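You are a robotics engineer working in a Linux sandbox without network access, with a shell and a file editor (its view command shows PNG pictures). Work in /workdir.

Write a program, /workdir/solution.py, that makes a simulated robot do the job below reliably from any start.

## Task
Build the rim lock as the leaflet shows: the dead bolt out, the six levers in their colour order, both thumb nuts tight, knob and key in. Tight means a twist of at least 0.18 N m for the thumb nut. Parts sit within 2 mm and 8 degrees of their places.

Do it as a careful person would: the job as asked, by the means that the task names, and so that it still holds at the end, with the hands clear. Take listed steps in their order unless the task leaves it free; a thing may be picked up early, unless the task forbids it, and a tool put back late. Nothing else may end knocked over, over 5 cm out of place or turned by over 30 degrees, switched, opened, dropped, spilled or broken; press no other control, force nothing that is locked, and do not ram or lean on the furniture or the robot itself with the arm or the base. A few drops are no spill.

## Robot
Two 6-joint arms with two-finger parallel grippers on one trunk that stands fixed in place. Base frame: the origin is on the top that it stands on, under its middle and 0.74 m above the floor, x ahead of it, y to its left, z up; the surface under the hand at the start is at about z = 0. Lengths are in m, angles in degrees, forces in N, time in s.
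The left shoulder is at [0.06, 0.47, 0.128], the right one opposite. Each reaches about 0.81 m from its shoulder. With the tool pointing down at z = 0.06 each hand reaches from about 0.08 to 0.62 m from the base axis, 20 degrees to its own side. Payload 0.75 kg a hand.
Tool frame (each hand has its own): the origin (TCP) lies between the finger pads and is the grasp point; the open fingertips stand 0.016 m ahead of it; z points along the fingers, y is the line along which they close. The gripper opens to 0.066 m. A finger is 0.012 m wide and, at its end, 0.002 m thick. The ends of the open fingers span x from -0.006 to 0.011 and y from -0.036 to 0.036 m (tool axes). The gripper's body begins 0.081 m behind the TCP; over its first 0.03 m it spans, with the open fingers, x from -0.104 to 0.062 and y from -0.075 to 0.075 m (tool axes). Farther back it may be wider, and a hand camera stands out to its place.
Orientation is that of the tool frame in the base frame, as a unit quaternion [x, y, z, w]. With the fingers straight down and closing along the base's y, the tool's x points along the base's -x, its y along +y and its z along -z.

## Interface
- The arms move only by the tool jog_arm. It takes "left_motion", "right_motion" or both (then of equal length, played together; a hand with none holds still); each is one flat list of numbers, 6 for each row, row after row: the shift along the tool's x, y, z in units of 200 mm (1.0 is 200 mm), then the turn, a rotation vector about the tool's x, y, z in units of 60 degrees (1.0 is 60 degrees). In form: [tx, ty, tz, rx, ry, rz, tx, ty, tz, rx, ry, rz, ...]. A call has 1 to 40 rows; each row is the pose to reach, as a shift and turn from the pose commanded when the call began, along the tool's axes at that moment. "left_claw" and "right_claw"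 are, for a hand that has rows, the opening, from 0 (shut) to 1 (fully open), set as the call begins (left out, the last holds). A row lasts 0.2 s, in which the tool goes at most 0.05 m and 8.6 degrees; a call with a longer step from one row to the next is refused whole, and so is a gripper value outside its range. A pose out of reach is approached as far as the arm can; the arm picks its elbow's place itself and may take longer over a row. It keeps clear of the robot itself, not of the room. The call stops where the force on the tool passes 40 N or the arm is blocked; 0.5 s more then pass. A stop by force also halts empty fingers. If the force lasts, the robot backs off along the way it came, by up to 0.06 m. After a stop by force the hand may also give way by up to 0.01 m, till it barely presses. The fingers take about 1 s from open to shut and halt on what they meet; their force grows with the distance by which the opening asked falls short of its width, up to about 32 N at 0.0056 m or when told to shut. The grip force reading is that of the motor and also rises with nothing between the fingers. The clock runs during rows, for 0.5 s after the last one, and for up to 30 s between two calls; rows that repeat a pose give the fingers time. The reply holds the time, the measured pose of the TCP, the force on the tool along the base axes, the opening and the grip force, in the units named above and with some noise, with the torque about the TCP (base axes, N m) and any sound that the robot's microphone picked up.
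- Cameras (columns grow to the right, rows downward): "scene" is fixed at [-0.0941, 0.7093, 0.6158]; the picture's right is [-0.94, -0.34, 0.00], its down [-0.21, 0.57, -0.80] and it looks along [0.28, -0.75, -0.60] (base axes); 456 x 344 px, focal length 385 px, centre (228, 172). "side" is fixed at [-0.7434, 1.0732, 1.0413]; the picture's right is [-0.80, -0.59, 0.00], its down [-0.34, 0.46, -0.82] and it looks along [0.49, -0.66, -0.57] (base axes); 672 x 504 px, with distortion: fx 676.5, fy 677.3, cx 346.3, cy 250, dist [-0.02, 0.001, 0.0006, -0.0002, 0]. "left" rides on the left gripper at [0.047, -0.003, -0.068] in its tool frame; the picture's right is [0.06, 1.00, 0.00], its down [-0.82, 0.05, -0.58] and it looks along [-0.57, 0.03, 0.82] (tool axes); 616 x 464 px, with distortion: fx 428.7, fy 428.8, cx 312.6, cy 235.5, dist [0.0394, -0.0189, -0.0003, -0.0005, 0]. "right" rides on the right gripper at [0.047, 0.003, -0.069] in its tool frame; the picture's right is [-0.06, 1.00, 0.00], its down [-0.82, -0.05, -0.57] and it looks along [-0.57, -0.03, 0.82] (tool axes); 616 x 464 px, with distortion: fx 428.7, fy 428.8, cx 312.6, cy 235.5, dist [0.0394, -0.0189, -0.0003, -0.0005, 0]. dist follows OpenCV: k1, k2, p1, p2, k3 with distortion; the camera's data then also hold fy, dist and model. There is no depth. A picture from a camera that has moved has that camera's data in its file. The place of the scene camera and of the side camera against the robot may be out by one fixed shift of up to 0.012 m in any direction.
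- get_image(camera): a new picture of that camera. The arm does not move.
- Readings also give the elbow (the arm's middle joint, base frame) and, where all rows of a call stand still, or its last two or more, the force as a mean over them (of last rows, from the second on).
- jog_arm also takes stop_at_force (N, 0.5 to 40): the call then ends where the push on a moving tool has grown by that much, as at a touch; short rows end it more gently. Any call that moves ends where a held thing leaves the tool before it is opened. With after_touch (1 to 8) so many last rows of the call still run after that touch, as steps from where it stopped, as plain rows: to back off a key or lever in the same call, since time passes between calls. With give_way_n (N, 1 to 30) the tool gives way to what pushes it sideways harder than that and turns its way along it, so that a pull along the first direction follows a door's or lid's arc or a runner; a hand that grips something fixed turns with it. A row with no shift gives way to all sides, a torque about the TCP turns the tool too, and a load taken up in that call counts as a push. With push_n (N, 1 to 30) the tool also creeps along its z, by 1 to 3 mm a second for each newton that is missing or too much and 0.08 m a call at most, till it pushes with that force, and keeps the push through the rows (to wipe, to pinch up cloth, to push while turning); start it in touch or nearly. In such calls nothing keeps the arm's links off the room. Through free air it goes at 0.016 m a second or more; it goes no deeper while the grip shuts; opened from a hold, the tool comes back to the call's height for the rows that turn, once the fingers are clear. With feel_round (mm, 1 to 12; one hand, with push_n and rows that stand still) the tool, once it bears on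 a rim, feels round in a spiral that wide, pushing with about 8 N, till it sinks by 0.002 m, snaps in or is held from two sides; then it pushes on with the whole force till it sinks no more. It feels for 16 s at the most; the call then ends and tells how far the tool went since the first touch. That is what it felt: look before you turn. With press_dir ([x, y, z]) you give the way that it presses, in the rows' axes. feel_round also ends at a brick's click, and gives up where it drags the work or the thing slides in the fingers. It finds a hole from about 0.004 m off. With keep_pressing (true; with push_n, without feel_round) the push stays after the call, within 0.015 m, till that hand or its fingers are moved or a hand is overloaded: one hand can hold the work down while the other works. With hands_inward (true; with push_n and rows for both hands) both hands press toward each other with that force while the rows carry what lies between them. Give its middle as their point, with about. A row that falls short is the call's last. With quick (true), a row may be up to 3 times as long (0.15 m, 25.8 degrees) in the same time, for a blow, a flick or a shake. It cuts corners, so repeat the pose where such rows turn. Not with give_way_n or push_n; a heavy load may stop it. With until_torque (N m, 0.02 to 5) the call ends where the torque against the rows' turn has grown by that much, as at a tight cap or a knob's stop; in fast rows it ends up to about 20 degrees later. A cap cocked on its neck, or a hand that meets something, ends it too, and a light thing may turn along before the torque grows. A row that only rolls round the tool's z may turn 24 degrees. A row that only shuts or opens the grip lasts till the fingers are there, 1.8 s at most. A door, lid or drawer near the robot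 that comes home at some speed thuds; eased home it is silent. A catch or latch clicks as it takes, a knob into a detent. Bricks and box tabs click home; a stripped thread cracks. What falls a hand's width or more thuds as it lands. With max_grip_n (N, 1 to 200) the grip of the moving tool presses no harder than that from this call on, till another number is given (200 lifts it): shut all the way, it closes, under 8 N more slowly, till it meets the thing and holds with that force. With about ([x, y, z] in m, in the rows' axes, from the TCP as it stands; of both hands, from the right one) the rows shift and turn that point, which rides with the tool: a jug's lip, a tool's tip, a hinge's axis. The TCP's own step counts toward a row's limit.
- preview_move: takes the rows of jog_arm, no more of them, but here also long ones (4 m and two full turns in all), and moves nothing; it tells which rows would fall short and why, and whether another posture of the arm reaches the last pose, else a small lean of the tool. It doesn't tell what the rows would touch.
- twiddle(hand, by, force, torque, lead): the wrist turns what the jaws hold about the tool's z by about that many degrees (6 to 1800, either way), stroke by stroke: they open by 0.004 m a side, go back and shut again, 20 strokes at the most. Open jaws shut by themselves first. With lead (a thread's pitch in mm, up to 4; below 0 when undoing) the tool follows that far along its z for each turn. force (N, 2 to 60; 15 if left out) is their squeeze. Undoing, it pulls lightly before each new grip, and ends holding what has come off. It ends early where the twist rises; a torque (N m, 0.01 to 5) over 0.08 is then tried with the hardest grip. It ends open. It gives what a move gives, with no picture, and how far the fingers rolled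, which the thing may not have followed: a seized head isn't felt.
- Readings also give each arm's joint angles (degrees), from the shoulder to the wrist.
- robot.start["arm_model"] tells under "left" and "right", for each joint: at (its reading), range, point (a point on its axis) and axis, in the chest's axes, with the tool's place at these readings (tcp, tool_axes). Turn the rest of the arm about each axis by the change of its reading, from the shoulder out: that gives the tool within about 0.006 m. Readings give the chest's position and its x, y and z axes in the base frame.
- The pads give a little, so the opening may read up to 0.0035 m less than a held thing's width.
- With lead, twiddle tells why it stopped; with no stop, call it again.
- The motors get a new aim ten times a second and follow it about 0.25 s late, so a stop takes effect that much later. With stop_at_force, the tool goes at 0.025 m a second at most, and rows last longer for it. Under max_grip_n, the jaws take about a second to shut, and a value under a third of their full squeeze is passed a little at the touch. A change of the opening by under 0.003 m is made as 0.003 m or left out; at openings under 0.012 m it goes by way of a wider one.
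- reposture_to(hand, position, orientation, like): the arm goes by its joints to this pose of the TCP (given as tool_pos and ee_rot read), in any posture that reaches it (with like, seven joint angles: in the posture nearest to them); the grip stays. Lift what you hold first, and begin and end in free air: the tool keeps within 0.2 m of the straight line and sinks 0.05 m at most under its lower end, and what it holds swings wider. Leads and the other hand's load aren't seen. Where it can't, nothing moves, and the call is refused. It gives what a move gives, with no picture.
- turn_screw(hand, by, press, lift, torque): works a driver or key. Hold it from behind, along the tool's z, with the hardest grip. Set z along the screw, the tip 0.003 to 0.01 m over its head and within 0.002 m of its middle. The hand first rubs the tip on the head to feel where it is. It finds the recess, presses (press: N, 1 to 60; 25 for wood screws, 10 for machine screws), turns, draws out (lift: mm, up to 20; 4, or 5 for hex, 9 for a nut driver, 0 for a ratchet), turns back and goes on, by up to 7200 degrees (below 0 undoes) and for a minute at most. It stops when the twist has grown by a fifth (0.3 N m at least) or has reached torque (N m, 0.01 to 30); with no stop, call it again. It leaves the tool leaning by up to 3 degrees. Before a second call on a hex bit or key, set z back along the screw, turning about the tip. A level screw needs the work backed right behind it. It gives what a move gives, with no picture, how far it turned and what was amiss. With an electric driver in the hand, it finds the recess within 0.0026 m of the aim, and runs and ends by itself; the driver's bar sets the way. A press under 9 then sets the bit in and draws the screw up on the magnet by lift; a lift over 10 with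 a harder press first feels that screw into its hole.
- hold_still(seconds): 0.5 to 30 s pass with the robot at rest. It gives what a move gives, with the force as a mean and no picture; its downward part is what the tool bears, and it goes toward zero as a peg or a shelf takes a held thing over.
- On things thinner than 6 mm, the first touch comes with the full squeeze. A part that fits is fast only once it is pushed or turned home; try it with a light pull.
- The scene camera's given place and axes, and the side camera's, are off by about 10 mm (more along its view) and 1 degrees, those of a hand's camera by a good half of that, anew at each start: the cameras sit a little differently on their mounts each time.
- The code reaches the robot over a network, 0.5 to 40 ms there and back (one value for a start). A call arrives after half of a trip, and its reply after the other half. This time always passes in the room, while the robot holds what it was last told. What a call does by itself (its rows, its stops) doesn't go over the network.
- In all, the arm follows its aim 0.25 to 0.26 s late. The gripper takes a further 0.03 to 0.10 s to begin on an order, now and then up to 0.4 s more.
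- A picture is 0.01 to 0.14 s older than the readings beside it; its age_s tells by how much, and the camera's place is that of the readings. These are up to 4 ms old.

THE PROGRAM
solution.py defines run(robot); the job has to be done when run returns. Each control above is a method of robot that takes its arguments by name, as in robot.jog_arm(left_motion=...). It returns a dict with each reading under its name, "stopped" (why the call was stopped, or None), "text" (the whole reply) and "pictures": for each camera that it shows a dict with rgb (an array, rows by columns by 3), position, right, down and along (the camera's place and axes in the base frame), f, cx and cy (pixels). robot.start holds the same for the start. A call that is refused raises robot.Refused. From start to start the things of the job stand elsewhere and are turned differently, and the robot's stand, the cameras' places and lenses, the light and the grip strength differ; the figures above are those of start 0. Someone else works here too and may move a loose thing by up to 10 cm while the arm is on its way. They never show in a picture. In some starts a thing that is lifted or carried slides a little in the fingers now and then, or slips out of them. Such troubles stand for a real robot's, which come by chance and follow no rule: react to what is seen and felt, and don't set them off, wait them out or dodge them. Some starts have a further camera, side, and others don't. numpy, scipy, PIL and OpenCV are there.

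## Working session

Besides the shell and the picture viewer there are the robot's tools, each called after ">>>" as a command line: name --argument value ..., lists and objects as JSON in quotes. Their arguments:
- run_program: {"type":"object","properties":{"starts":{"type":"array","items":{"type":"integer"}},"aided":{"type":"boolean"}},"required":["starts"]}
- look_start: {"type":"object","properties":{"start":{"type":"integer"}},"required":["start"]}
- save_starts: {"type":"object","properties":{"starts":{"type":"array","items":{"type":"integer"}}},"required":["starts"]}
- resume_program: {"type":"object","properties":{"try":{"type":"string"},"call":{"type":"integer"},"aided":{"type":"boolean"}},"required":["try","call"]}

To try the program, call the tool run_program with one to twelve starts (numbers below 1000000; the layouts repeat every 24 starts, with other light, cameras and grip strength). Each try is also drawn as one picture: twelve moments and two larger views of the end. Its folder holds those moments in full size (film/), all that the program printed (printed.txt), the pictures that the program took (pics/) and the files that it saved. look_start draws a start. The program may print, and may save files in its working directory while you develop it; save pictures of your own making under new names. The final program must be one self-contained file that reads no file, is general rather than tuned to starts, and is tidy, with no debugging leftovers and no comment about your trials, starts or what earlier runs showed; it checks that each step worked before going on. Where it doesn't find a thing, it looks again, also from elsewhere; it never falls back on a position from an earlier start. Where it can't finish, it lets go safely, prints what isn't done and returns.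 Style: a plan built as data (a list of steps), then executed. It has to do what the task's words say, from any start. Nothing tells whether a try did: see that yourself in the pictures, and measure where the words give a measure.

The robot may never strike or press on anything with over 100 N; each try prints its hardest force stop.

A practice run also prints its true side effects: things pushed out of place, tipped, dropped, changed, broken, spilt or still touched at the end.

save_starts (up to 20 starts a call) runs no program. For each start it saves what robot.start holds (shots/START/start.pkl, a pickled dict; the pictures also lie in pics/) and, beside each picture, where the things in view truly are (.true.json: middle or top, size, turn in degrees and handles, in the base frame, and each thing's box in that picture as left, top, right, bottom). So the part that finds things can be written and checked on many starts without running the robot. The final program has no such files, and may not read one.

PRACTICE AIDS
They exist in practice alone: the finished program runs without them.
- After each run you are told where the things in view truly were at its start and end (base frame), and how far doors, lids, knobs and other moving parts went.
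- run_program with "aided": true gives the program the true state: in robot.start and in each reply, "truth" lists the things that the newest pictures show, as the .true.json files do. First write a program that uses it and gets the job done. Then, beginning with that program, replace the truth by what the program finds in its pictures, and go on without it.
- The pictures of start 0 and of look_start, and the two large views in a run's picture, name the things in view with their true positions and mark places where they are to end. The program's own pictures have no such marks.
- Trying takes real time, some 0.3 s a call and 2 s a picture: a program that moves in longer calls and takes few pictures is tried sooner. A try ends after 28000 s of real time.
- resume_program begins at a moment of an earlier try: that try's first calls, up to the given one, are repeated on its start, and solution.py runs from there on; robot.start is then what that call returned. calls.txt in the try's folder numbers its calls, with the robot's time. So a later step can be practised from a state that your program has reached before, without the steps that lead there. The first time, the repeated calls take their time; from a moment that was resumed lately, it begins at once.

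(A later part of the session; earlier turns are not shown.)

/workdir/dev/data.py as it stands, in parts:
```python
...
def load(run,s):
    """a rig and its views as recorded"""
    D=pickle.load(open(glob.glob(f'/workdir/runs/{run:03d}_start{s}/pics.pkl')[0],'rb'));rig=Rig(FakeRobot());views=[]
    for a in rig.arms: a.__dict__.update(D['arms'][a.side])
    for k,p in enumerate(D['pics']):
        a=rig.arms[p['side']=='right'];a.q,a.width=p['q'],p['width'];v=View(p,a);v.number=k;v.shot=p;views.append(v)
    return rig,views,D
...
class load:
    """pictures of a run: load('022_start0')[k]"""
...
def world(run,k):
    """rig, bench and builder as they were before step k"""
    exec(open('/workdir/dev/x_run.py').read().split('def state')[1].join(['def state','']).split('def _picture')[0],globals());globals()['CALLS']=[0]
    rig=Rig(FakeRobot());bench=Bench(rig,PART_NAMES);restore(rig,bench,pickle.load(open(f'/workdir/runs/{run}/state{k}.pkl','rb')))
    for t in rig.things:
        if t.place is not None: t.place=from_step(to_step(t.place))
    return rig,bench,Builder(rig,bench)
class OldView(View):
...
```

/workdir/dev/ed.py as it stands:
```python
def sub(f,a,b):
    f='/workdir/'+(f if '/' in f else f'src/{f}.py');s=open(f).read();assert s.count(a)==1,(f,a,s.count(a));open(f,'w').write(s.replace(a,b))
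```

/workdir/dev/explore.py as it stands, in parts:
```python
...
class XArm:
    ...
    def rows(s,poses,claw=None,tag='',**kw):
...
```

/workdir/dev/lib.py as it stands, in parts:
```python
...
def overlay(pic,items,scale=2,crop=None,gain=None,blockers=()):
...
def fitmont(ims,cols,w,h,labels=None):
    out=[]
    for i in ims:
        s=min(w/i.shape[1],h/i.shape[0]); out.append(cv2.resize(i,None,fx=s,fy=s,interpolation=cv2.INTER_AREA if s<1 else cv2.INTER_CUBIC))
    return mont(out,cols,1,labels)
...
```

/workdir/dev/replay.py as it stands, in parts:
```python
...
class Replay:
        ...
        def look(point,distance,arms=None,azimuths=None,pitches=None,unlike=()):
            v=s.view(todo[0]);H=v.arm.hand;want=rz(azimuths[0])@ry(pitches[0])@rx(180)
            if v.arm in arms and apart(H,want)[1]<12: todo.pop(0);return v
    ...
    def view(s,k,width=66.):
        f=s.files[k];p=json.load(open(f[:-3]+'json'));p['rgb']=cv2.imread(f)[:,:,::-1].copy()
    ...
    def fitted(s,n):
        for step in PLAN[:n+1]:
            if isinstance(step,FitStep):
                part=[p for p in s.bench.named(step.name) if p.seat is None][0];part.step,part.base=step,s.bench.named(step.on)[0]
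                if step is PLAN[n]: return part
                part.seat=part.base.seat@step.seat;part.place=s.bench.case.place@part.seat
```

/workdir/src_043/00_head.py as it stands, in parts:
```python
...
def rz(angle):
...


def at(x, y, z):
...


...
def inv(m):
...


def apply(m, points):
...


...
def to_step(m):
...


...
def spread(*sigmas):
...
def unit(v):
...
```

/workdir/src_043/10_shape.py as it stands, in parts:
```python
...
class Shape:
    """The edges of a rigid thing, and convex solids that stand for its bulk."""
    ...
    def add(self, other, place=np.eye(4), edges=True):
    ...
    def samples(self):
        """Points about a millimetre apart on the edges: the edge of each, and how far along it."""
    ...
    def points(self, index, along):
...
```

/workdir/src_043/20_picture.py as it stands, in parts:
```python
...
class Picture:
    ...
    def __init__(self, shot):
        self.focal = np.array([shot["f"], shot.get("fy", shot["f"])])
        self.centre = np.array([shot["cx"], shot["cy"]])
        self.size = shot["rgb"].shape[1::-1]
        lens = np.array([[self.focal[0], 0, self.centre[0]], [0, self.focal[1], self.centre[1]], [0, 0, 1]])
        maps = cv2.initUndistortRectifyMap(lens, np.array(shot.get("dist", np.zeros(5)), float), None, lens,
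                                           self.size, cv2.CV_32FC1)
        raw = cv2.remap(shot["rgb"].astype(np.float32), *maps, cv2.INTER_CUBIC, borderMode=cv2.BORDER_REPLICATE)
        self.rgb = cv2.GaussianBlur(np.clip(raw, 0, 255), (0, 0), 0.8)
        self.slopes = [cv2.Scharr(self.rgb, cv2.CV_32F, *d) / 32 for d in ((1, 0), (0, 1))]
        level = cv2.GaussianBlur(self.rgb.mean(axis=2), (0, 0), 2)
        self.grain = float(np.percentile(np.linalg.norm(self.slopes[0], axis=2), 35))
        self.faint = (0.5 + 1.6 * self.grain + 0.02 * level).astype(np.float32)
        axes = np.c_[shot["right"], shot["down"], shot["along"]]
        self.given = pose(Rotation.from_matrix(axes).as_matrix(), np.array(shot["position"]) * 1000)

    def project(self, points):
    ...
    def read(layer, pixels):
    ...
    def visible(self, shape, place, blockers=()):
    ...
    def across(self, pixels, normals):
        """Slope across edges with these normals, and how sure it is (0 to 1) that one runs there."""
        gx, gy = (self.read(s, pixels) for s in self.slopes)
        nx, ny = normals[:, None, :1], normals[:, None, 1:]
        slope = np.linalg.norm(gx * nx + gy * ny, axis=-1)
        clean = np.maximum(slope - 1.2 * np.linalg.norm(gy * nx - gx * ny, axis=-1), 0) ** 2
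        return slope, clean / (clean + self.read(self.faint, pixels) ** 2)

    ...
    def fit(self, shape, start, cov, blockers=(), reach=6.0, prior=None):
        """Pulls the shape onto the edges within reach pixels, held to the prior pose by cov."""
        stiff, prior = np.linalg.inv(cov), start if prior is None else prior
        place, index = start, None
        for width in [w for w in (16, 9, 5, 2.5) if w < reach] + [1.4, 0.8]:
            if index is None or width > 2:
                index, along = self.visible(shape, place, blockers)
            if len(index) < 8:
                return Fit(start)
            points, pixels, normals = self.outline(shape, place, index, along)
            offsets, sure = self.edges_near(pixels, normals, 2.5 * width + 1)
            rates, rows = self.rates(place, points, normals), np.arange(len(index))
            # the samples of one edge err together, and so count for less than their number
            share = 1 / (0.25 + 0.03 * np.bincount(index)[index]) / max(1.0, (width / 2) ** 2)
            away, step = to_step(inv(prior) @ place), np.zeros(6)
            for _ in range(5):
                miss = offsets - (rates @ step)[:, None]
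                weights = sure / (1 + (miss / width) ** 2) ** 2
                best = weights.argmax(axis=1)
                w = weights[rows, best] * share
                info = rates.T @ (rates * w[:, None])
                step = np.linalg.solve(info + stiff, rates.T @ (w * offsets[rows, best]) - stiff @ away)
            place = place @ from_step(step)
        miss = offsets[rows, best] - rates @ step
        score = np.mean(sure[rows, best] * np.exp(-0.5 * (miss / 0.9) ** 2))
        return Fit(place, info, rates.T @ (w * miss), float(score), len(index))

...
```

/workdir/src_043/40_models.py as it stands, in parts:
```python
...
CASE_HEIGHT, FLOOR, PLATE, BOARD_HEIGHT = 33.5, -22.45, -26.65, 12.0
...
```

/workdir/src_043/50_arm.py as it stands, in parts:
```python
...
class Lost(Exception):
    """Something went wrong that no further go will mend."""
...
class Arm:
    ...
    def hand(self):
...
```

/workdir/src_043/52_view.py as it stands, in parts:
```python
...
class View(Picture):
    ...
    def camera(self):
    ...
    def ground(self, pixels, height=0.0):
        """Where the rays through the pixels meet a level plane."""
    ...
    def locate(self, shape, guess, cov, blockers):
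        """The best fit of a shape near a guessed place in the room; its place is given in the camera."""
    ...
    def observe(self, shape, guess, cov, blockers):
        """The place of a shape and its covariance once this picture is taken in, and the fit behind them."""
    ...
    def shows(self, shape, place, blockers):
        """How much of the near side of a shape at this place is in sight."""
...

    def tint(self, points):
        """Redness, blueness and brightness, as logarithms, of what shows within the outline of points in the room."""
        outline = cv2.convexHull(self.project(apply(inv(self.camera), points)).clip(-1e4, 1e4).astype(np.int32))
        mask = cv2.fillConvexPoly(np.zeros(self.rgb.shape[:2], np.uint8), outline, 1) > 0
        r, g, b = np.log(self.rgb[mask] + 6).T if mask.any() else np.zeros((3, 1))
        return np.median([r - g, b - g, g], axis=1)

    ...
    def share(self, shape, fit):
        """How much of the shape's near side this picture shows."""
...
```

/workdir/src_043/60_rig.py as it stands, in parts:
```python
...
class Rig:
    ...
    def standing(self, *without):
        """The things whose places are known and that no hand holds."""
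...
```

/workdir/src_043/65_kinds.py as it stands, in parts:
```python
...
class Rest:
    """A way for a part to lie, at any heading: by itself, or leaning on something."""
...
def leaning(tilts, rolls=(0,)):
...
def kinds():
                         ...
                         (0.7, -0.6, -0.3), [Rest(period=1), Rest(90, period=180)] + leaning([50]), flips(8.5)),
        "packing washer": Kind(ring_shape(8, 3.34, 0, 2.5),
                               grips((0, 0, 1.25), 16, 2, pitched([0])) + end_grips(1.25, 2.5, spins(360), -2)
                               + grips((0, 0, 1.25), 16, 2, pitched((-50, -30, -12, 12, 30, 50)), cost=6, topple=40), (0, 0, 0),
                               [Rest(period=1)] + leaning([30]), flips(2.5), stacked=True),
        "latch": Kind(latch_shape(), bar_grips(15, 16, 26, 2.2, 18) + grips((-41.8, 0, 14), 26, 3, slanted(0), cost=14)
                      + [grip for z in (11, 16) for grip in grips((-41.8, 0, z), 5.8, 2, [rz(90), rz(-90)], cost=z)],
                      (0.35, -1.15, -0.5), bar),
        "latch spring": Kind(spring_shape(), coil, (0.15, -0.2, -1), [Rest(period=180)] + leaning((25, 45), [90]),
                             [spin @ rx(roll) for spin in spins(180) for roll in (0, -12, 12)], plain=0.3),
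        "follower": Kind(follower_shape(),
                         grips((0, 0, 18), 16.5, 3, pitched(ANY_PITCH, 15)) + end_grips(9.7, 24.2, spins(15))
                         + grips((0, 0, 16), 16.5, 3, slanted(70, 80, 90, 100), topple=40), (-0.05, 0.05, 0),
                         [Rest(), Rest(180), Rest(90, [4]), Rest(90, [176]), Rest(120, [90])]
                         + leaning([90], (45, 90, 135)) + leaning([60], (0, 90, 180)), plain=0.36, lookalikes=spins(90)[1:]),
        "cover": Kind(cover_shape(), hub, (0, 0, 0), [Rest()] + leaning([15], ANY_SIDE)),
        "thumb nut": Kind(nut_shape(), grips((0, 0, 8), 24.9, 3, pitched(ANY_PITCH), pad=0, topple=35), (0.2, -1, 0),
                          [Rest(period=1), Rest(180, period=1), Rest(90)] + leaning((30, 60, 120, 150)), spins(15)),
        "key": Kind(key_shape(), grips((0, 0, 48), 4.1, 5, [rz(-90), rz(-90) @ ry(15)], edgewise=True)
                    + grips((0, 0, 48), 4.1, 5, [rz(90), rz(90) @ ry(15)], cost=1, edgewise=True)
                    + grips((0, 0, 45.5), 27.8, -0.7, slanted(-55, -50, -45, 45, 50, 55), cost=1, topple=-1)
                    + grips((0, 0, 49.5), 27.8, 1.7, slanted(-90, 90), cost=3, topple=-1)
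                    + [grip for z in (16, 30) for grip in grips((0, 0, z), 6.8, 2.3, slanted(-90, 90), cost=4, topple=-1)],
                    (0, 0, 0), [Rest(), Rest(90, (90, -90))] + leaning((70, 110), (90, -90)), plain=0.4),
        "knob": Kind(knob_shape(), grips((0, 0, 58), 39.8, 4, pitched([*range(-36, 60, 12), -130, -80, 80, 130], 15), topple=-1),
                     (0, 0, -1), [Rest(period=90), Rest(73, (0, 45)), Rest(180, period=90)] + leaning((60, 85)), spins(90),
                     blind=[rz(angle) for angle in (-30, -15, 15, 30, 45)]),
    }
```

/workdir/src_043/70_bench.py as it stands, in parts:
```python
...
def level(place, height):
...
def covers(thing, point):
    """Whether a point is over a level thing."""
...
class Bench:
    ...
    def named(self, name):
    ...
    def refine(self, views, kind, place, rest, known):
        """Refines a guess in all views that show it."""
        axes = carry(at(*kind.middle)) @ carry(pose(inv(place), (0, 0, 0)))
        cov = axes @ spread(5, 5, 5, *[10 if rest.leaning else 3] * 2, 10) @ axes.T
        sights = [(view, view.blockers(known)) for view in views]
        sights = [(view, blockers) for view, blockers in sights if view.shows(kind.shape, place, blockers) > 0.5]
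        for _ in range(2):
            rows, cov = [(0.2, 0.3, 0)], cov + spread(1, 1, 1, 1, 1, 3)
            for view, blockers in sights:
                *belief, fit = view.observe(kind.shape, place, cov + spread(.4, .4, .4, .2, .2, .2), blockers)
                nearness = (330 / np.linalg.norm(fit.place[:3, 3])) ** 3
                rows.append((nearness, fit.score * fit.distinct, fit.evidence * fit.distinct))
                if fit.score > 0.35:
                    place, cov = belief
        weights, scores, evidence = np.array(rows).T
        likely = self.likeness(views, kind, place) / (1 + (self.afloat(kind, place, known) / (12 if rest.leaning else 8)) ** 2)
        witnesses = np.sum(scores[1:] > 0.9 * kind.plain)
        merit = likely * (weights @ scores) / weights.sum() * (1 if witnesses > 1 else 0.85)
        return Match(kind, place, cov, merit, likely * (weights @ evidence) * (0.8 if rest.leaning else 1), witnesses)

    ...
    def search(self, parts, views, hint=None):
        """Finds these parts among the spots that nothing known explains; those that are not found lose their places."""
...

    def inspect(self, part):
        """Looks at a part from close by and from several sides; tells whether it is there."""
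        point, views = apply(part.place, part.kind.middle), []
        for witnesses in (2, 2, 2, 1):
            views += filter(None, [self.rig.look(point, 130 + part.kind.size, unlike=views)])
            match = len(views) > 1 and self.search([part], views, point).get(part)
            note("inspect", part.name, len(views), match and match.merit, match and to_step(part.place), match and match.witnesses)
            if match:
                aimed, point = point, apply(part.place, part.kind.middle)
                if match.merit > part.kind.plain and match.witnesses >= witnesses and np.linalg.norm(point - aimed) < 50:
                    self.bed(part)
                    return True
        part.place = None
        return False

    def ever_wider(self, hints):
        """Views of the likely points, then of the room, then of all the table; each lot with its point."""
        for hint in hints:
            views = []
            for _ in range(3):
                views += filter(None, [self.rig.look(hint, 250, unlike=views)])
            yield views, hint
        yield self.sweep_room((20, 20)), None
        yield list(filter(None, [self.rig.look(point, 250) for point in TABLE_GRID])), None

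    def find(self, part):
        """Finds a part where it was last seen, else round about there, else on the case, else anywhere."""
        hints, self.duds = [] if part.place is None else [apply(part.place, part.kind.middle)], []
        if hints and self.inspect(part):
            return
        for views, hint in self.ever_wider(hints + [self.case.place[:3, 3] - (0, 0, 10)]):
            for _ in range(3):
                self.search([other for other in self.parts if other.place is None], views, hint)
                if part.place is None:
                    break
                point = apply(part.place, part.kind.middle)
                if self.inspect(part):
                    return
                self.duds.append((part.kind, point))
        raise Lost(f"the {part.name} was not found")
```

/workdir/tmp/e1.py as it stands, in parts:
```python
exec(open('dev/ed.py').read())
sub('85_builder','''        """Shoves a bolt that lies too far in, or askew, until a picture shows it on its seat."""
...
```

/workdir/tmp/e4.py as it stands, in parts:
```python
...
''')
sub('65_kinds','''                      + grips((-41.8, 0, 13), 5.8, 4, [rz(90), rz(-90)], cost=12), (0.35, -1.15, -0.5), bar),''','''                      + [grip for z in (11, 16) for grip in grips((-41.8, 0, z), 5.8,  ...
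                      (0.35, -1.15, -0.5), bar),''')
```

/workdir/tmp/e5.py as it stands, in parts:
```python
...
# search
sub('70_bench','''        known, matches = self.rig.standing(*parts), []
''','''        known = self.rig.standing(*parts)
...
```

```bash
cd /workdir && for d in runs/0[2-4]*; do n=$(ls $d/pics 2>/dev/null | wc -l); k=$(ls keep/$(basename $d) 2>/dev/null | wc -l); [ $((n+k)) -gt 20 ] && echo -n "$(basename $d):$n/$k/inj$(grep -c '] INJECT' $d/log.txt 2>/dev/null) "; done; echo; cat src/10_shape* | sed -n '/def seen_from/,$p'; cat src/25_chart*; grep -h "] INJECT" -A7 runs/039_start1004/log.txt | cut -c1-130 | head -24
```

```text
038_start1072:82/82/inj0 039_start1003:84/0/inj0 039_start1004:86/86/inj0 039_start1016:182/182/inj0 039_start1020:84/0/inj0 039_start1021:84/0/inj0 039_start1049:84/84/inj0 039_start1072:86/0/inj0 039_start66:86/86/inj0 040_start2000:254/0/inj 040_start2004:344/0/inj 040_start2008:260/0/inj 040_start2009:234/0/inj 040_start2011:238/0/inj 040_start2012:284/56/inj 041_start1031:174/0/inj0 041_start2004:166/0/inj0 041_start2008:224/0/inj0 041_start2012:178/0/inj0 042_start2008:66/0/inj0 043_start2001:252/0/inj 043_start2005:254/0/inj 043_start2010:500/6/inj 043_start2014:236/0/inj 043_start2015:236/6/inj 
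    def seen_from(self, eye, most=2000):
        """The edge samples that face the eye and that the thing's own bulk leaves in sight."""
        index, along = self.samples
        points, edges = self.points(index, along), self.edges[index]
        toward = unit(eye - points)
        facing = np.einsum("nkj,nj->nk", edges[:, 2:4], toward)
        keep = np.where(edges[:, 4, 0] > 0, facing.max(axis=1) > 0.06, facing[:, 0] * facing[:, 1] < 0)
        keep = np.flatnonzero(keep & (np.abs(np.sum(unit(edges[:, 1] - edges[:, 0]) * toward, axis=1)) < 0.98))
        keep = keep[np.linspace(0, len(keep) - 1, min(len(keep), most)).astype(int)]
        keep = keep[~self.hides(eye, points[keep])]
        return index[keep], along[keep]

    def hides(self, eye, points, margin=-0.12):
        """Which of the points the bulk, grown by the margin, hides from the eye."""
        hidden = np.zeros(len(points), bool)
        for planes in self.solids:
            a = planes[:, :3] @ eye + planes[:, 3] - margin
            b = points @ planes[:, :3].T + planes[:, 3] - margin
            near = ~((a > 0) & (b > 0)).any(axis=1)
            b = b[near]
            t = a / np.where(a == b, 1e-9, a - b)
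            enter = np.where((a > 0) & (b <= 0), t, 0).max(axis=1)
            leave = np.where((a <= 0) & (b > 0), t, 1).min(axis=1)
            hidden[near] |= enter < leave
        return hidden


SIGHT = 520  # as far as the hands' cameras are trusted


class Chart:
    """Pictures laid flat on a level plane, as maps of how surely an edge of each direction runs there."""

    DIRECTIONS = 12

    def __init__(self, views, centre, reach, cell, things, bold=1.0):
        self.centre, self.cell, self.half = np.array(centre, float), cell, int(np.ceil(reach / cell))
        self.eye = views[0].camera[:3, 3] if len(views) == 1 else self.centre + [0, 0, 1e5]
        steps = np.arange(-self.half, self.half + 1) * cell
        grid = self.centre + np.stack([*np.meshgrid(steps, steps), np.zeros((len(steps),) * 2)], axis=-1)
        self.maps = count = 0
        for view in views:
            seen = apply(inv(view.camera), grid)
            coarse = seen[::3, ::3].reshape(-1, 3)
            valid = view.clear(coarse, view.blockers(things)) & (np.linalg.norm(coarse, axis=1) < SIGHT)
            valid = cv2.erode(valid.reshape(seen[::3, ::3].shape[:2]).astype(np.uint8), None)
            valid = cv2.resize(valid, grid.shape[:2], interpolation=cv2.INTER_NEAREST)
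            self.maps, count = self.maps + self.edge_maps(view, seen, valid, bold), count + valid
        self.maps = np.where(count > 0, self.maps / np.maximum(count, 1), 0.1).astype(np.float32)

    def edge_maps(self, view, seen, valid, bold):
        blur = 0.5 * self.cell * view.focal[0] / (1.2 * abs(view.camera[2, 3] - self.centre[2]))
        rgb = view.read(cv2.GaussianBlur(view.rgb, (0, 0), blur) if blur > 0.7 else view.rgb, view.project(seen))
        gx, gy = (cv2.Scharr(rgb, cv2.CV_32F, *d) / 32 for d in ((1, 0), (0, 1)))
        faint = bold * (0.6 + 1.6 * view.grain / max(1.0, blur) + 0.025 * rgb.mean(axis=2))
        xx, xy, yy = (np.sum(a * b, axis=2) for a, b in ((gx, gx), (gx, gy), (gy, gy)))
        angles = (np.arange(self.DIRECTIONS) * np.pi / self.DIRECTIONS).astype(np.float32)[:, None, None]
        slopes = np.sqrt(np.abs(xx * np.cos(angles) ** 2 + xy * np.sin(2 * angles) + yy * np.sin(angles) ** 2))
        clean = np.maximum(slopes - 1.3 * np.roll(slopes, self.DIRECTIONS // 2, axis=0), 0) ** 2
        maps = []
        for sure in (clean / (clean + faint ** 2) * valid).astype(np.float32):
            sure = cv2.GaussianBlur(cv2.dilate(sure, np.ones((2, 2), np.uint8), anchor=(0, 0)), (0, 0), 0.7)
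            sure = cv2.warpAffine(sure, np.float32([[1, 0, 0.5], [0, 1, 0.5]]), sure.shape)
            maps.append((sure - 0.7 * cv2.GaussianBlur(sure, (0, 0), 6)) * valid)
        return np.array(maps)

    def flatten(self, points):
        """Where points in the room show on the chart, in cells."""
        rays = points - self.eye
        flat = self.eye + rays * ((self.centre[2] - self.eye[2]) / rays[:, 2:])
        return (flat - self.centre)[:, :2] / self.cell + self.half

    def sweep(self, shape, places, reach, keep=3):
        """The best matches, as (score, place), when each of the places is shifted level by up to reach."""
        n, found = int(np.ceil(reach / self.cell)), []
        maps = np.pad(self.maps, ((0, 0), (n, n), (n, n)), constant_values=0.1)
        for place in places:
            index, along = shape.seen_from(apply(inv(place), self.eye), most=160)
            cells = self.flatten(apply(place, shape.points(index, along)))
            ahead = self.flatten(apply(place, shape.points(index, along + 0.01))) - cells
            bins = np.round(np.arctan2(ahead[:, 0], -ahead[:, 1]) / np.pi * self.DIRECTIONS).astype(int)
            score = np.zeros((2 * n + 1, 2 * n + 1), np.float32)
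            for (x, y), k in zip(np.clip(np.round(cells).astype(int), 0, 2 * self.half), bins % self.DIRECTIONS):
                score += maps[k, y:y + 2 * n + 1, x:x + 2 * n + 1]
            peaks = np.argwhere(score >= cv2.dilate(score, np.ones((7, 7), np.uint8)))
            for y, x in peaks[np.argsort(-score[tuple(peaks.T)])[:keep]]:
                found.append((score[y, x] / max(len(index), 1), at((x - n) * self.cell, (y - n) * self.cell, 0) @ place))
        return sorted(found, key=lambda match: -match[0])
```

```bash
cd /workdir && sed -n '/def samples/,/def seen_from/p' src/10_shape*; cat > tmp/e2.py <<'E'
exec(open('dev/ed.py').read())
sub('20_picture','''        axes = np.c_[shot["right"]''','''        self.trust = np.ones_like(self.faint)  # low on edges that are known to belong to something else
        axes = np.c_[shot["right"]''')
sub('20_picture','''        return slope, clean / (clean + self.read(self.faint, pixels) ** 2)''','''        return slope, self.read(self.trust, pixels) * clean / (clean + self.read(self.faint, pixels) ** 2)''')
sub('20_picture','''        score = np.mean(sure[rows, best] * np.exp(-0.5 * (miss / 0.9) ** 2))''','''        score = np.average(sure[rows, best] * np.exp(-0.5 * (miss / 0.9) ** 2), weights=self.read(self.trust, pixels[None])[0])''')
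sub('25_chart','''        for sure in (clean / (clean + faint ** 2) * valid).astype(np.float32):''','''        for sure in (clean / (clean + faint ** 2) * valid * view.read(view.trust, view.project(seen))).astype(np.float32):''')
sub('52_view','''    def tint(self, points):''','''    def discount(self, things):
        """Lowers the trust in the edges of these things, so that nothing else is made out of them."""
        for thing in things:
            shape, blockers = thing.shape, self.blockers(other for other in things if other is not thing)
            if len(shape.edges) and self.shows(shape, thing.place, blockers):
                place = inv(self.camera) @ thing.place
                index, along = self.visible(shape, place, blockers)
                fit = self.locate(shape, thing.place, spread(1.2, 1.2, 1.2, .4, .4, .6), blockers)
                half = 0.5 / np.bincount(shape.samples[0])[index]
                ends = np.stack([shape.points(index, along - half), shape.points(index, along + half)], axis=1)
                ends = self.project(apply(fit.place if fit.score > 0.3 else place, ends))
                cv2.polylines(self.trust, list(ends.round().astype(np.int32)), False, 0.3, 5)

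    def tint(self, points):''')
sub('70_bench','''                nearness = (330 / np.linalg.norm(fit.place[:3, 3])) ** 3
                rows.append((nearness, fit.score * fit.distinct, fit.evidence * fit.distinct))
''','''                nearness = (330 / np.linalg.norm(fit.place[:3, 3])) ** 3
                telling = fit.distinct * min(1, 2 * view.share(kind.shape, fit))
                rows.append((nearness, fit.score * telling, fit.evidence * telling))
''')
sub('65_kinds','(0.15, -0.2, -1)','(0.02, -0.05, -1)')
E
python3 tmp/e2.py
cat > tmp/t46.py <<'E'
__name__='x';exec(open('/workdir/tmp/t43.py').read())
R=Replay('043_start2015');part=R.fitted(12);ims=[]
R2=Replay('043_start2010');key=R2.fitted(20)
for r,p,k in ((R,part,464),(R,part,468),(R2,key,1067),(R2,key,1092)):
    v=r.view(k);t=time.time();v.discount(r.rig.standing(p));print(time.time()-t)
    im=v.rgb[:,:,::-1].copy();im[v.trust<1]=im[v.trust<1]*.6+(0,0,100);ims.append(im.astype(np.uint8))
cv2.imwrite('tmp/a.png',fitmont(ims,2,616,464))
E
python3 tmp/t46.py
```

```text
    def samples(self):
        """Points about a millimetre apart on the edges: the edge of each, and how far along it."""
        if self._samples is None:
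            length = np.linalg.norm(self.edges[:, 1] - self.edges[:, 0], axis=1)
            counts = np.ceil(length / np.clip(length / 30, 1.0, 4.0)).astype(int) * (length > 0.05)
            index = np.repeat(np.arange(len(counts)), counts)
            self._samples = index, np.concatenate([(np.arange(n) + 0.5) / max(n, 1) for n in counts])
        return self._samples

    def points(self, index, along):
        return self.edges[index, 0] + along[:, None] * (self.edges[index, 1] - self.edges[index, 0])

    def seen_from(self, eye, most=2000):
0.9414515495300293
0.9709460735321045
0.5861427783966064
0.7459380626678467
```

View /workdir/tmp/a.png

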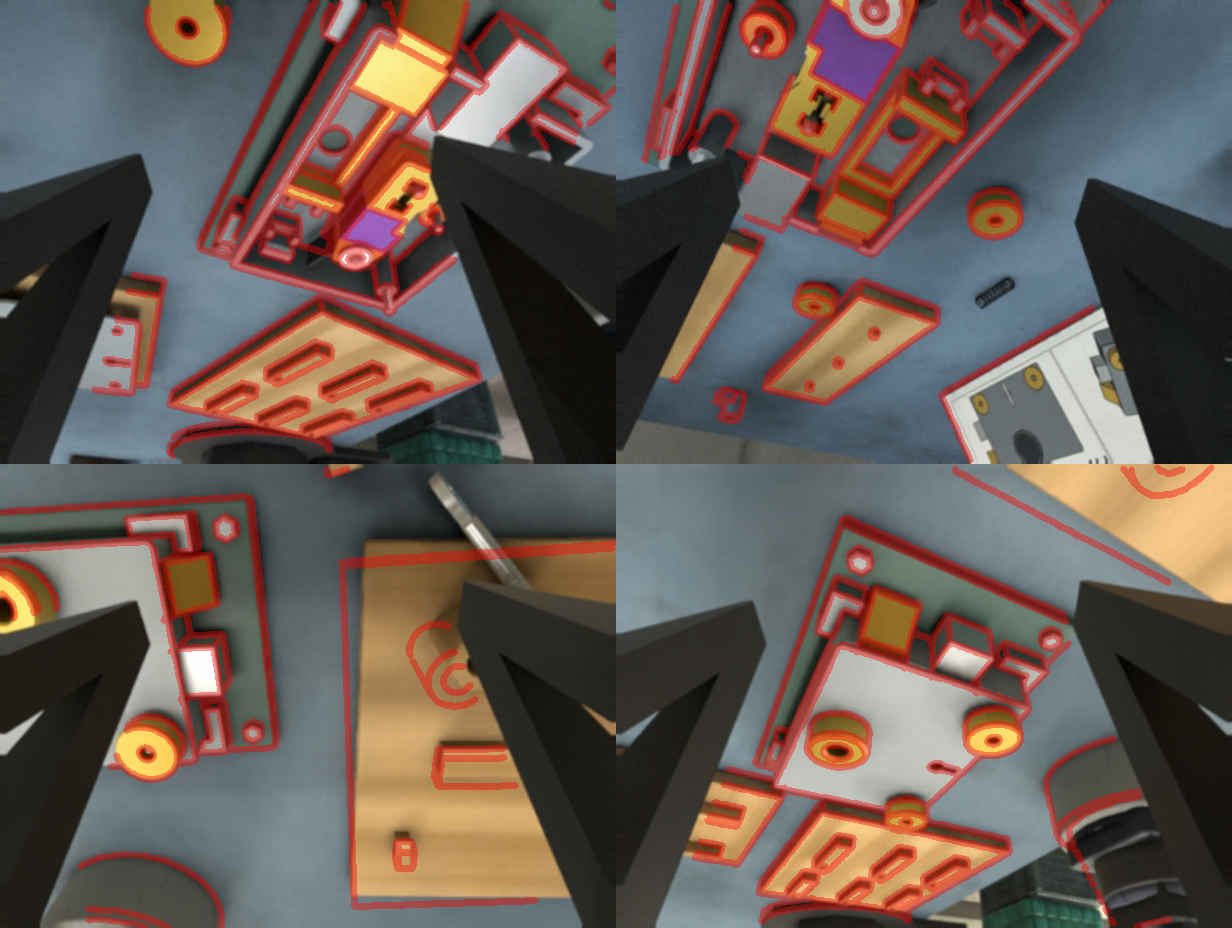

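```bash
cd /workdir && cat > tmp/e3.py <<'E'
exec(open('dev/ed.py').read())
sub('52_view','False, 0.3, 5)','False, 0.3, 4)')
sub('70_bench','''    def inspect(self, part):
        """Looks at a part from close by and from several sides; tells whether it is there."""
        point, views = apply(part.place, part.kind.middle), []
        for witnesses in (2, 2, 2, 1):
            views += filter(None, [self.rig.look(point, 130 + part.kind.size, unlike=views)])
''','''    def follow_boards(self, view):
        """Moves a board that shows pushed aside, with what is at home on it."""
        for board, holder in itertools.zip_longest(self.boards, self.holders):
            riders = [holder] * bool(holder) + [part for part in self.parts if part.sure and covers(board, part.place[:3, 3])]
            shape, blockers = Shape().add(board.shape), view.blockers(self.rig.standing(board, *riders))
            for rider in riders:
                shape.add(rider.shape, inv(board.place) @ rider.place)
            if view.shows(shape, board.place, blockers) > 0.25:
                near, far = (view.locate(shape, board.place, spread(s, s, 1, .3, .3, s / 2), blockers) for s in (1, 10))
                if far.score * far.distinct > max(0.5, near.score + 0.15):
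                    shift = level(view.camera @ far.place, BOARD_HEIGHT) @ inv(board.place)
                    note("moved", board.name, near.score, far.score, to_step(inv(board.place) @ shift @ board.place))
                    for thing in (board, *riders):
                        thing.place = shift @ thing.place

    def look_for(self, part, point, distance, views):
        """Adds a view of a point from another side, in which all that is known but the part is discounted."""
        view = self.rig.look(point, distance, unlike=views)
        if view:
            self.follow_boards(view)
            view.discount(self.rig.standing(part))
            views.append(view)

    def inspect(self, part):
        """Looks at a part from close by and from several sides; tells whether it is there.

        It has to show the more plainly, the more often the fingers have failed there.
        """
        point, views = apply(part.place, part.kind.middle), []
        for witnesses in (2, 2, 2, 2, 1):
            self.look_for(part, point, 130 + part.kind.size, views)
''')
sub('70_bench','''                if match.merit > part.kind.plain and match.witnesses >= witnesses and np.linalg.norm(point - aimed) < 50:
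''','''                failures = sum(np.linalg.norm(hand[:3, 3] - point) < 30 + part.kind.size / 2 for _, hand in part.tried)
                plain = match.merit > part.kind.plain + 0.04 * min(failures, 4)
                if plain and match.witnesses >= witnesses and np.linalg.norm(point - aimed) < 50:
''')
sub('70_bench','''    def ever_wider(self, hints):''','''    def ever_wider(self, part, hints):''')
sub('70_bench','''                views += filter(None, [self.rig.look(hint, 250, unlike=views)])''','''                self.look_for(part, hint, 250, views)''')
sub('70_bench','''self.ever_wider(hints + ''','''self.ever_wider(part, hints + ''')
sub('70_bench','''        raise Lost(f"the {part.name} was not found")''','''        tried, part.tried = part.tried, []
        raise (Snag if tried else Lost)(f"the {part.name} was not found")''')
sub('65_kinds','''[Rest(), Rest(90, (90, -90))] + leaning((70, 110), (90, -90)), plain=0.4),''','''[Rest(), Rest(90, (90, -90))] + leaning((70, 90, 110), range(0, 360, 45)), plain=0.4),''')
E
python3 tmp/e3.py; sed -n '/def inspect/,/def ever_wider/p' src/70_bench*
cat > tmp/t47.py <<'E'
exec(open('/workdir/dev/replay.py').read())
import time
def note(*w):
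    if w[0]=='moved': print(*w)
def go(R,part,idx,hint,guess=None):
    V=[]
    for k in idx:
        R.rig.look=lambda *a,**b:R.view(k);R.bench.look_for(part,None,None,V)
    part.place=guess;t=time.time()
    m=R.bench.search([part],V,np.array(hint,float)).get(part)
    print(idx,m and (apply(m.place,part.kind.middle),round(m.merit,2),m.witnesses),round(time.time()-t),flush=True)
    return V,m
def aimpoint(k,z):
    v=R.view(k);return v.ground(v.project(np.array([0,-.17,1.])),z)
if sys.argv[1]=='a':
  R=Replay('043_start2015');part=R.fitted(12)
  T=at(327,-96,4.4)@rz(89)
  go(R,part,[446,448],T[:3,3],T);go(R,part,[456,459,462],T[:3,3])
  for idx in [464,468],[488,491],[504,507],[523,526],[545,548],[565,568],[577,580],[596,599],[608,612]: go(R,part,idx,aimpoint(idx[0],23))
if sys.argv[1]=='b':
  R=Replay('043_start2010');part=R.fitted(20);h=aimpoint(1067,15);ims=[]
  for idx in [1067,1072],[1067,1072,1074],[1081,1084,1087],[1092,1095],[1092,1095,1098,1100],[1114,1117],[1157,1159],[1211,1214]:
    V,m=go(R,part,idx,aimpoint(idx[0],20))
    if m: ims+=[overlay(v,[(part.shape,inv(v.camera)@m.place)],3,'auto') for v in V]
  cv2.imwrite('tmp/a.png',fitmont(ims[:12],6,250,250))
E
(python3 tmp/t47.py a > tmp/o1 2>&1 &  python3 tmp/t47.py b > tmp/o2 2>&1; wait); cat tmp/o1 tmp/o2
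```

```text
    def inspect(self, part):
        """Looks at a part from close by and from several sides; tells whether it is there.

        It has to show the more plainly, the more often the fingers have failed there.
        """
        point, views = apply(part.place, part.kind.middle), []
        for witnesses in (2, 2, 2, 2, 1):
            self.look_for(part, point, 130 + part.kind.size, views)
            match = len(views) > 1 and self.search([part], views, point).get(part)
            note("inspect", part.name, len(views), match and match.merit, match and to_step(part.place), match and match.witnesses)
            if match:
                aimed, point = point, apply(part.place, part.kind.middle)
                failures = sum(np.linalg.norm(hand[:3, 3] - point) < 30 + part.kind.size / 2 for _, hand in part.tried)
                plain = match.merit > part.kind.plain + 0.04 * min(failures, 4)
                if plain and match.witnesses >= witnesses and np.linalg.norm(point - aimed) < 50:
                    self.bed(part)
                    return True
        part.place = None
        return False

    def ever_wider(self, part, hints):
[446, 448] (array([324.28, -96.86,   1.7 ]), np.float64(0.42), np.int64(2)) 1
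moved cover block 0.2168037694458669 0.6828775713555678 [ 2.79 -2.64  0.    0.    0.    0.55]
[456, 459, 462] (array([324.94, -98.95,   1.98]), np.float64(0.57), np.int64(3)) 2
[464, 468] (array([327.94, -99.43,   1.93]), np.float64(0.54), np.int64(1)) 10
[488, 491] (array([327.86, -99.43,   2.69]), np.float64(0.6), np.int64(1)) 5
[504, 507] (array([151.63, -68.09,  44.39]), np.float64(0.37), np.int64(1)) 20
[523, 526] (array([185.65,  28.78,  25.84]), np.float64(0.48), np.int64(2)) 14
[545, 548] (array([147.87, -68.62,  46.26]), np.float64(0.33), np.int64(1)) 14
[565, 568] (array([147.99,  -7.58,  43.7 ]), np.float64(0.36), np.int64(2)) 15
[577, 580] (array([326.79, -94.65,   3.15]), np.float64(0.56), np.int64(1)) 4
[596, 599] (array([144.79,  -9.92,  35.1 ]), np.float64(0.41), np.int64(2)) 6
[608, 612] (array([143.99, -60.95,  30.41]), np.float64(0.3), np.int64(1)) 10
[1067, 1072] (array([ 215.97, -195.16,   19.15]), np.float64(0.58), np.int64(2)) 11
[1067, 1072, 1074] (array([ 216.27, -195.  ,   17.9 ]), np.float64(0.56), np.int64(3)) 15
[1081, 1084, 1087] (array([172.3 , -58.27,  11.21]), np.float64(0.25), np.int64(0)) 58
moved parts board 0.34647725587041883 0.680677831844117 [ 2.54  2.45  0.    0.    0.   -3.51]
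[1092, 1095] None 41
Traceback (most recent call last):
  File "/workdir/tmp/t47.py", line 23, in <module>
    V,m=go(R,part,idx,aimpoint(idx[0],20))
        ~~^^^^^^^^^^^^^^^^^^^^^^^^^^^^^^^^
  File "/workdir/tmp/t47.py", line 8, in go
    R.rig.look=lambda *a,**b:R.view(k);R.bench.look_for(part,None,None,V)
                                       ~~~~~~~~~~~~~~~~^^^^^^^^^^^^^^^^^^
  File "/workdir/src/70_bench.py", line 322, in look_for
    self.follow_boards(view)
    ~~~~~~~~~~~~~~~~~~^^^^^^
  File "/workdir/src/70_bench.py", line 306, in follow_boards
    riders = [holder] * bool(holder) + [part for part in self.parts if part.sure and covers(board, part.place[:3, 3])]
                                                                                                   ~~~~~~~~~~^^^^^^^
TypeError: 'NoneType' object is not subscriptable
```

```bash
cd /workdir && sed -i 's/part.step,part.base=step,s.bench.named(step.on)\[0\]/part.step,part.base,part.sure=step,s.bench.named(step.on)[0],False/' dev/replay.py && cat > tmp/t48.py <<'E'
exec(open('/workdir/dev/replay.py').read())
def ribs(v,place):
    px=v.project(apply(inv(v.camera)@place,np.linspace((-13,0,0),(13,0,0),60)))
    return v.across(px[None],unit(px[-1:]-px[:1]))[1].mean()
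R=Replay('043_start2015');part=R.fitted(12);ims=[]
for idx,h in ([446,448,450,454],(327,-96,4)),([456,459,462],(327,-96,4)),([504,507],(151,-68,44)),([523,526],(185,29,26)),([565,568],(148,-7,43)),([596,599],(145,-10,35)):
    V=[R.view(k) for k in idx]
    for v in V: v.discount(R.rig.standing(part))
    part.place=None;m=R.bench.search([part],V,np.array(h,float)).get(part)
    if m:
        print(idx,m.place[:3,3],round(m.merit,2),np.round([ribs(v,m.place) for v in V],2),np.array(R.bench.tint(V,part.kind,m.place)).ravel())
        ims+=[overlay(v,[(part.shape,inv(v.camera)@m.place)],3,'auto') for v in V[:2]]
cv2.imwrite('tmp/a.png',fitmont(ims[:12],6,220,220))
for run in '041_start2012','041_start2004','041_start1031','041_start2008':
    rig,B,b=world(run,14);D=load(run);sp=B.named('latch spring')[0];out=[]
    for k,p in enumerate(D.pics):
        M=dict(p['places'])['latch spring']
        if p['width']>60 and M is not None and np.linalg.norm((M-sp.place)[:3,3])<4:
            v=OldView(D[k],rig)
            if v.shows(sp.shape,sp.place,v.blockers(rig.standing(sp)))>.5:
                a=ribs(v,M);v.discount(rig.standing(sp));out.append((round(a,2),round(ribs(v,M),2),round(v.observe(sp.shape,M,spread(1,1,1,2,2,2),v.blockers(rig.standing(sp)))[2].score,2)))
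    print(run,np.array(out).tolist() and np.array(out).T)
E
cat > tmp/t49.py <<'E'
exec(open('/workdir/dev/replay.py').read())
for run,n,idx in ('043_start2010',20,(1048,1051,1067,1072,1074,1084,1098,1117,1122)),('043_start2010',10,(375,379,383,396,399,411,414,427,430,443,446,474)),('043_start2015',12,(446,450,454,456,459,462,464,468)):
  R=Replay(run);part=R.fitted(n);self=R.bench
  for k in idx:
    view=R.view(k)
    for board, holder in itertools.zip_longest(self.boards, self.holders):
            riders = [holder] * bool(holder) + [part for part in self.parts if part.sure and covers(board, part.place[:3, 3])]
            shape, blockers = Shape().add(board.shape), view.blockers(self.rig.standing(board, *riders))
            for rider in riders:
                shape.add(rider.shape, inv(board.place) @ rider.place)
            sh=view.shows(shape, board.place, blockers)
            if sh > 0.25:
                near, far = (view.locate(shape, board.place, spread(s, s, 1, .3, .3, s / 2), blockers) for s in (1, 10))
                if far.score>near.score+.05 or board is self.boards[0]: print(k,board.name,round(sh,2),round(np.linalg.norm(far.place[:3,3])),round(near.score,2),round(far.score,2),round(far.distinct,2),to_step(inv(board.place)@view.camera@far.place)[[0,1,5]])
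E
(python3 tmp/t48.py > tmp/o1 2>&1 &  python3 tmp/t49.py > tmp/o2 2>&1; wait); cat tmp/o1 tmp/o2
```

```text
[446, 448, 450, 454] [324.82 -96.42   2.38] 0.54 [0.73 0.37 0.57 0.21] [-0.08  0.07 -0.91 -0.08  0.06 -1.24 -0.06  0.05 -1.32 -0.08  0.08 -0.71]
[456, 459, 462] [325.52 -97.56   2.8 ] 0.65 [0.51 0.63 0.44] [-0.1   0.08 -0.8  -0.08  0.07 -0.89 -0.07  0.07 -0.66]
[504, 507] [151.63 -68.09  44.39] 0.37 [0.23 0.05] [ 0.03 -0.03 -0.07 -0.01 -0.03 -0.92]
[523, 526] [185.65  28.78  25.84] 0.48 [0.02 0.04] [ 0.05 -0.04 -0.52  0.05  0.   -0.82]
[565, 568] [137.79   9.16  27.3 ] 0.39 [0. 0.] [ 0.   -0.   -0.22]
[596, 599] [144.74  -9.03  36.4 ] 0.41 [0.04 0.01] [ 0.    0.01 -0.22]
041_start2012 [[0.57 0.56 0.72 0.76 0.39 0.71]
 [0.43 0.36 0.52 0.45 0.26 0.36]
 [0.54 0.47 0.42 0.41 0.53 0.36]]
041_start2004 [[0.68 0.56 0.58 0.68]
 [0.46 0.39 0.51 0.52]
 [0.55 0.62 0.24 0.35]]
041_start1031 [[0.45 0.55 0.45 0.54 0.67 0.73]
 [0.35 0.41 0.3  0.4  0.48 0.46]
 [0.61 0.55 0.46 0.53 0.35 0.26]]
041_start2008 [[0.66 0.54 0.3  0.46 0.52 0.36 0.4  0.47 0.64 0.69 0.57 0.57 0.66 0.63 0.77 0.55 0.81]
 [0.53 0.43 0.18 0.38 0.35 0.29 0.26 0.36 0.51 0.58 0.47 0.33 0.52 0.4  0.62 0.37 0.63]
 [0.3  0.33 0.53 0.57 0.57 0.53 0.53 0.53 0.29 0.4  0.22 0.56 0.43 0.57 0.4  0.45 0.41]]
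1048 parts board 0.4 220 0.19 0.64 1 [ 3.94  2.91 -3.35]
1051 parts board 0.64 253 0.24 0.58 1 [ 3.97  2.69 -3.1 ]
1067 parts board 0.35 252 0.12 0.49 1 [ 2.05  0.01 -5.32]
1072 parts board 0.38 276 0.27 0.61 1 [ 3.    2.68 -3.27]
1074 parts board 0.94 382 0.39 0.61 1 [ 3.68  3.57 -3.15]
1074 peg strip 0.29 314 0.68 0.76 1 [-2.21  0.53 -0.38]
1084 parts board 0.91 349 0.59 0.6 1 [ 3.77  3.43 -3.04]
1122 parts board 0.47 436 0.68 0.7 1 [ 2.41  2.7  -3.34]
379 parts board 0.8 345 0.65 0.66 1 [-0.67  0.74  0.15]
379 peg strip 0.3 346 0.63 0.75 1 [0.09 0.23 0.22]
383 parts board 0.42 223 0.59 0.59 1 [-0.22  0.1  -0.02]
396 parts board 0.36 229 0.56 0.56 1 [-1.07  0.39 -0.6 ]
399 parts board 0.42 263 0.61 0.61 1 [-0.43  0.42 -0.03]
411 parts board 0.37 229 0.57 0.56 1 [-1.74  0.36 -0.62]
414 parts board 0.44 263 0.62 0.61 1 [-1.03  0.9  -0.01]
427 parts board 0.37 228 0.56 0.55 1 [-1.91  0.71 -0.58]
430 parts board 0.42 265 0.63 0.62 1 [-1.64  1.09 -0.  ]
443 parts board 0.37 226 0.15 0.58 1 [-6.51  1.27 -0.67]
446 parts board 0.41 262 0.24 0.6 1 [-6.09  1.8  -0.28]
474 parts board 0.39 264 0.24 0.64 1 [-6.28  1.57 -0.33]
462 cover block 0.92 494 0.22 0.68 1 [ 2.79 -2.64  0.54]
```

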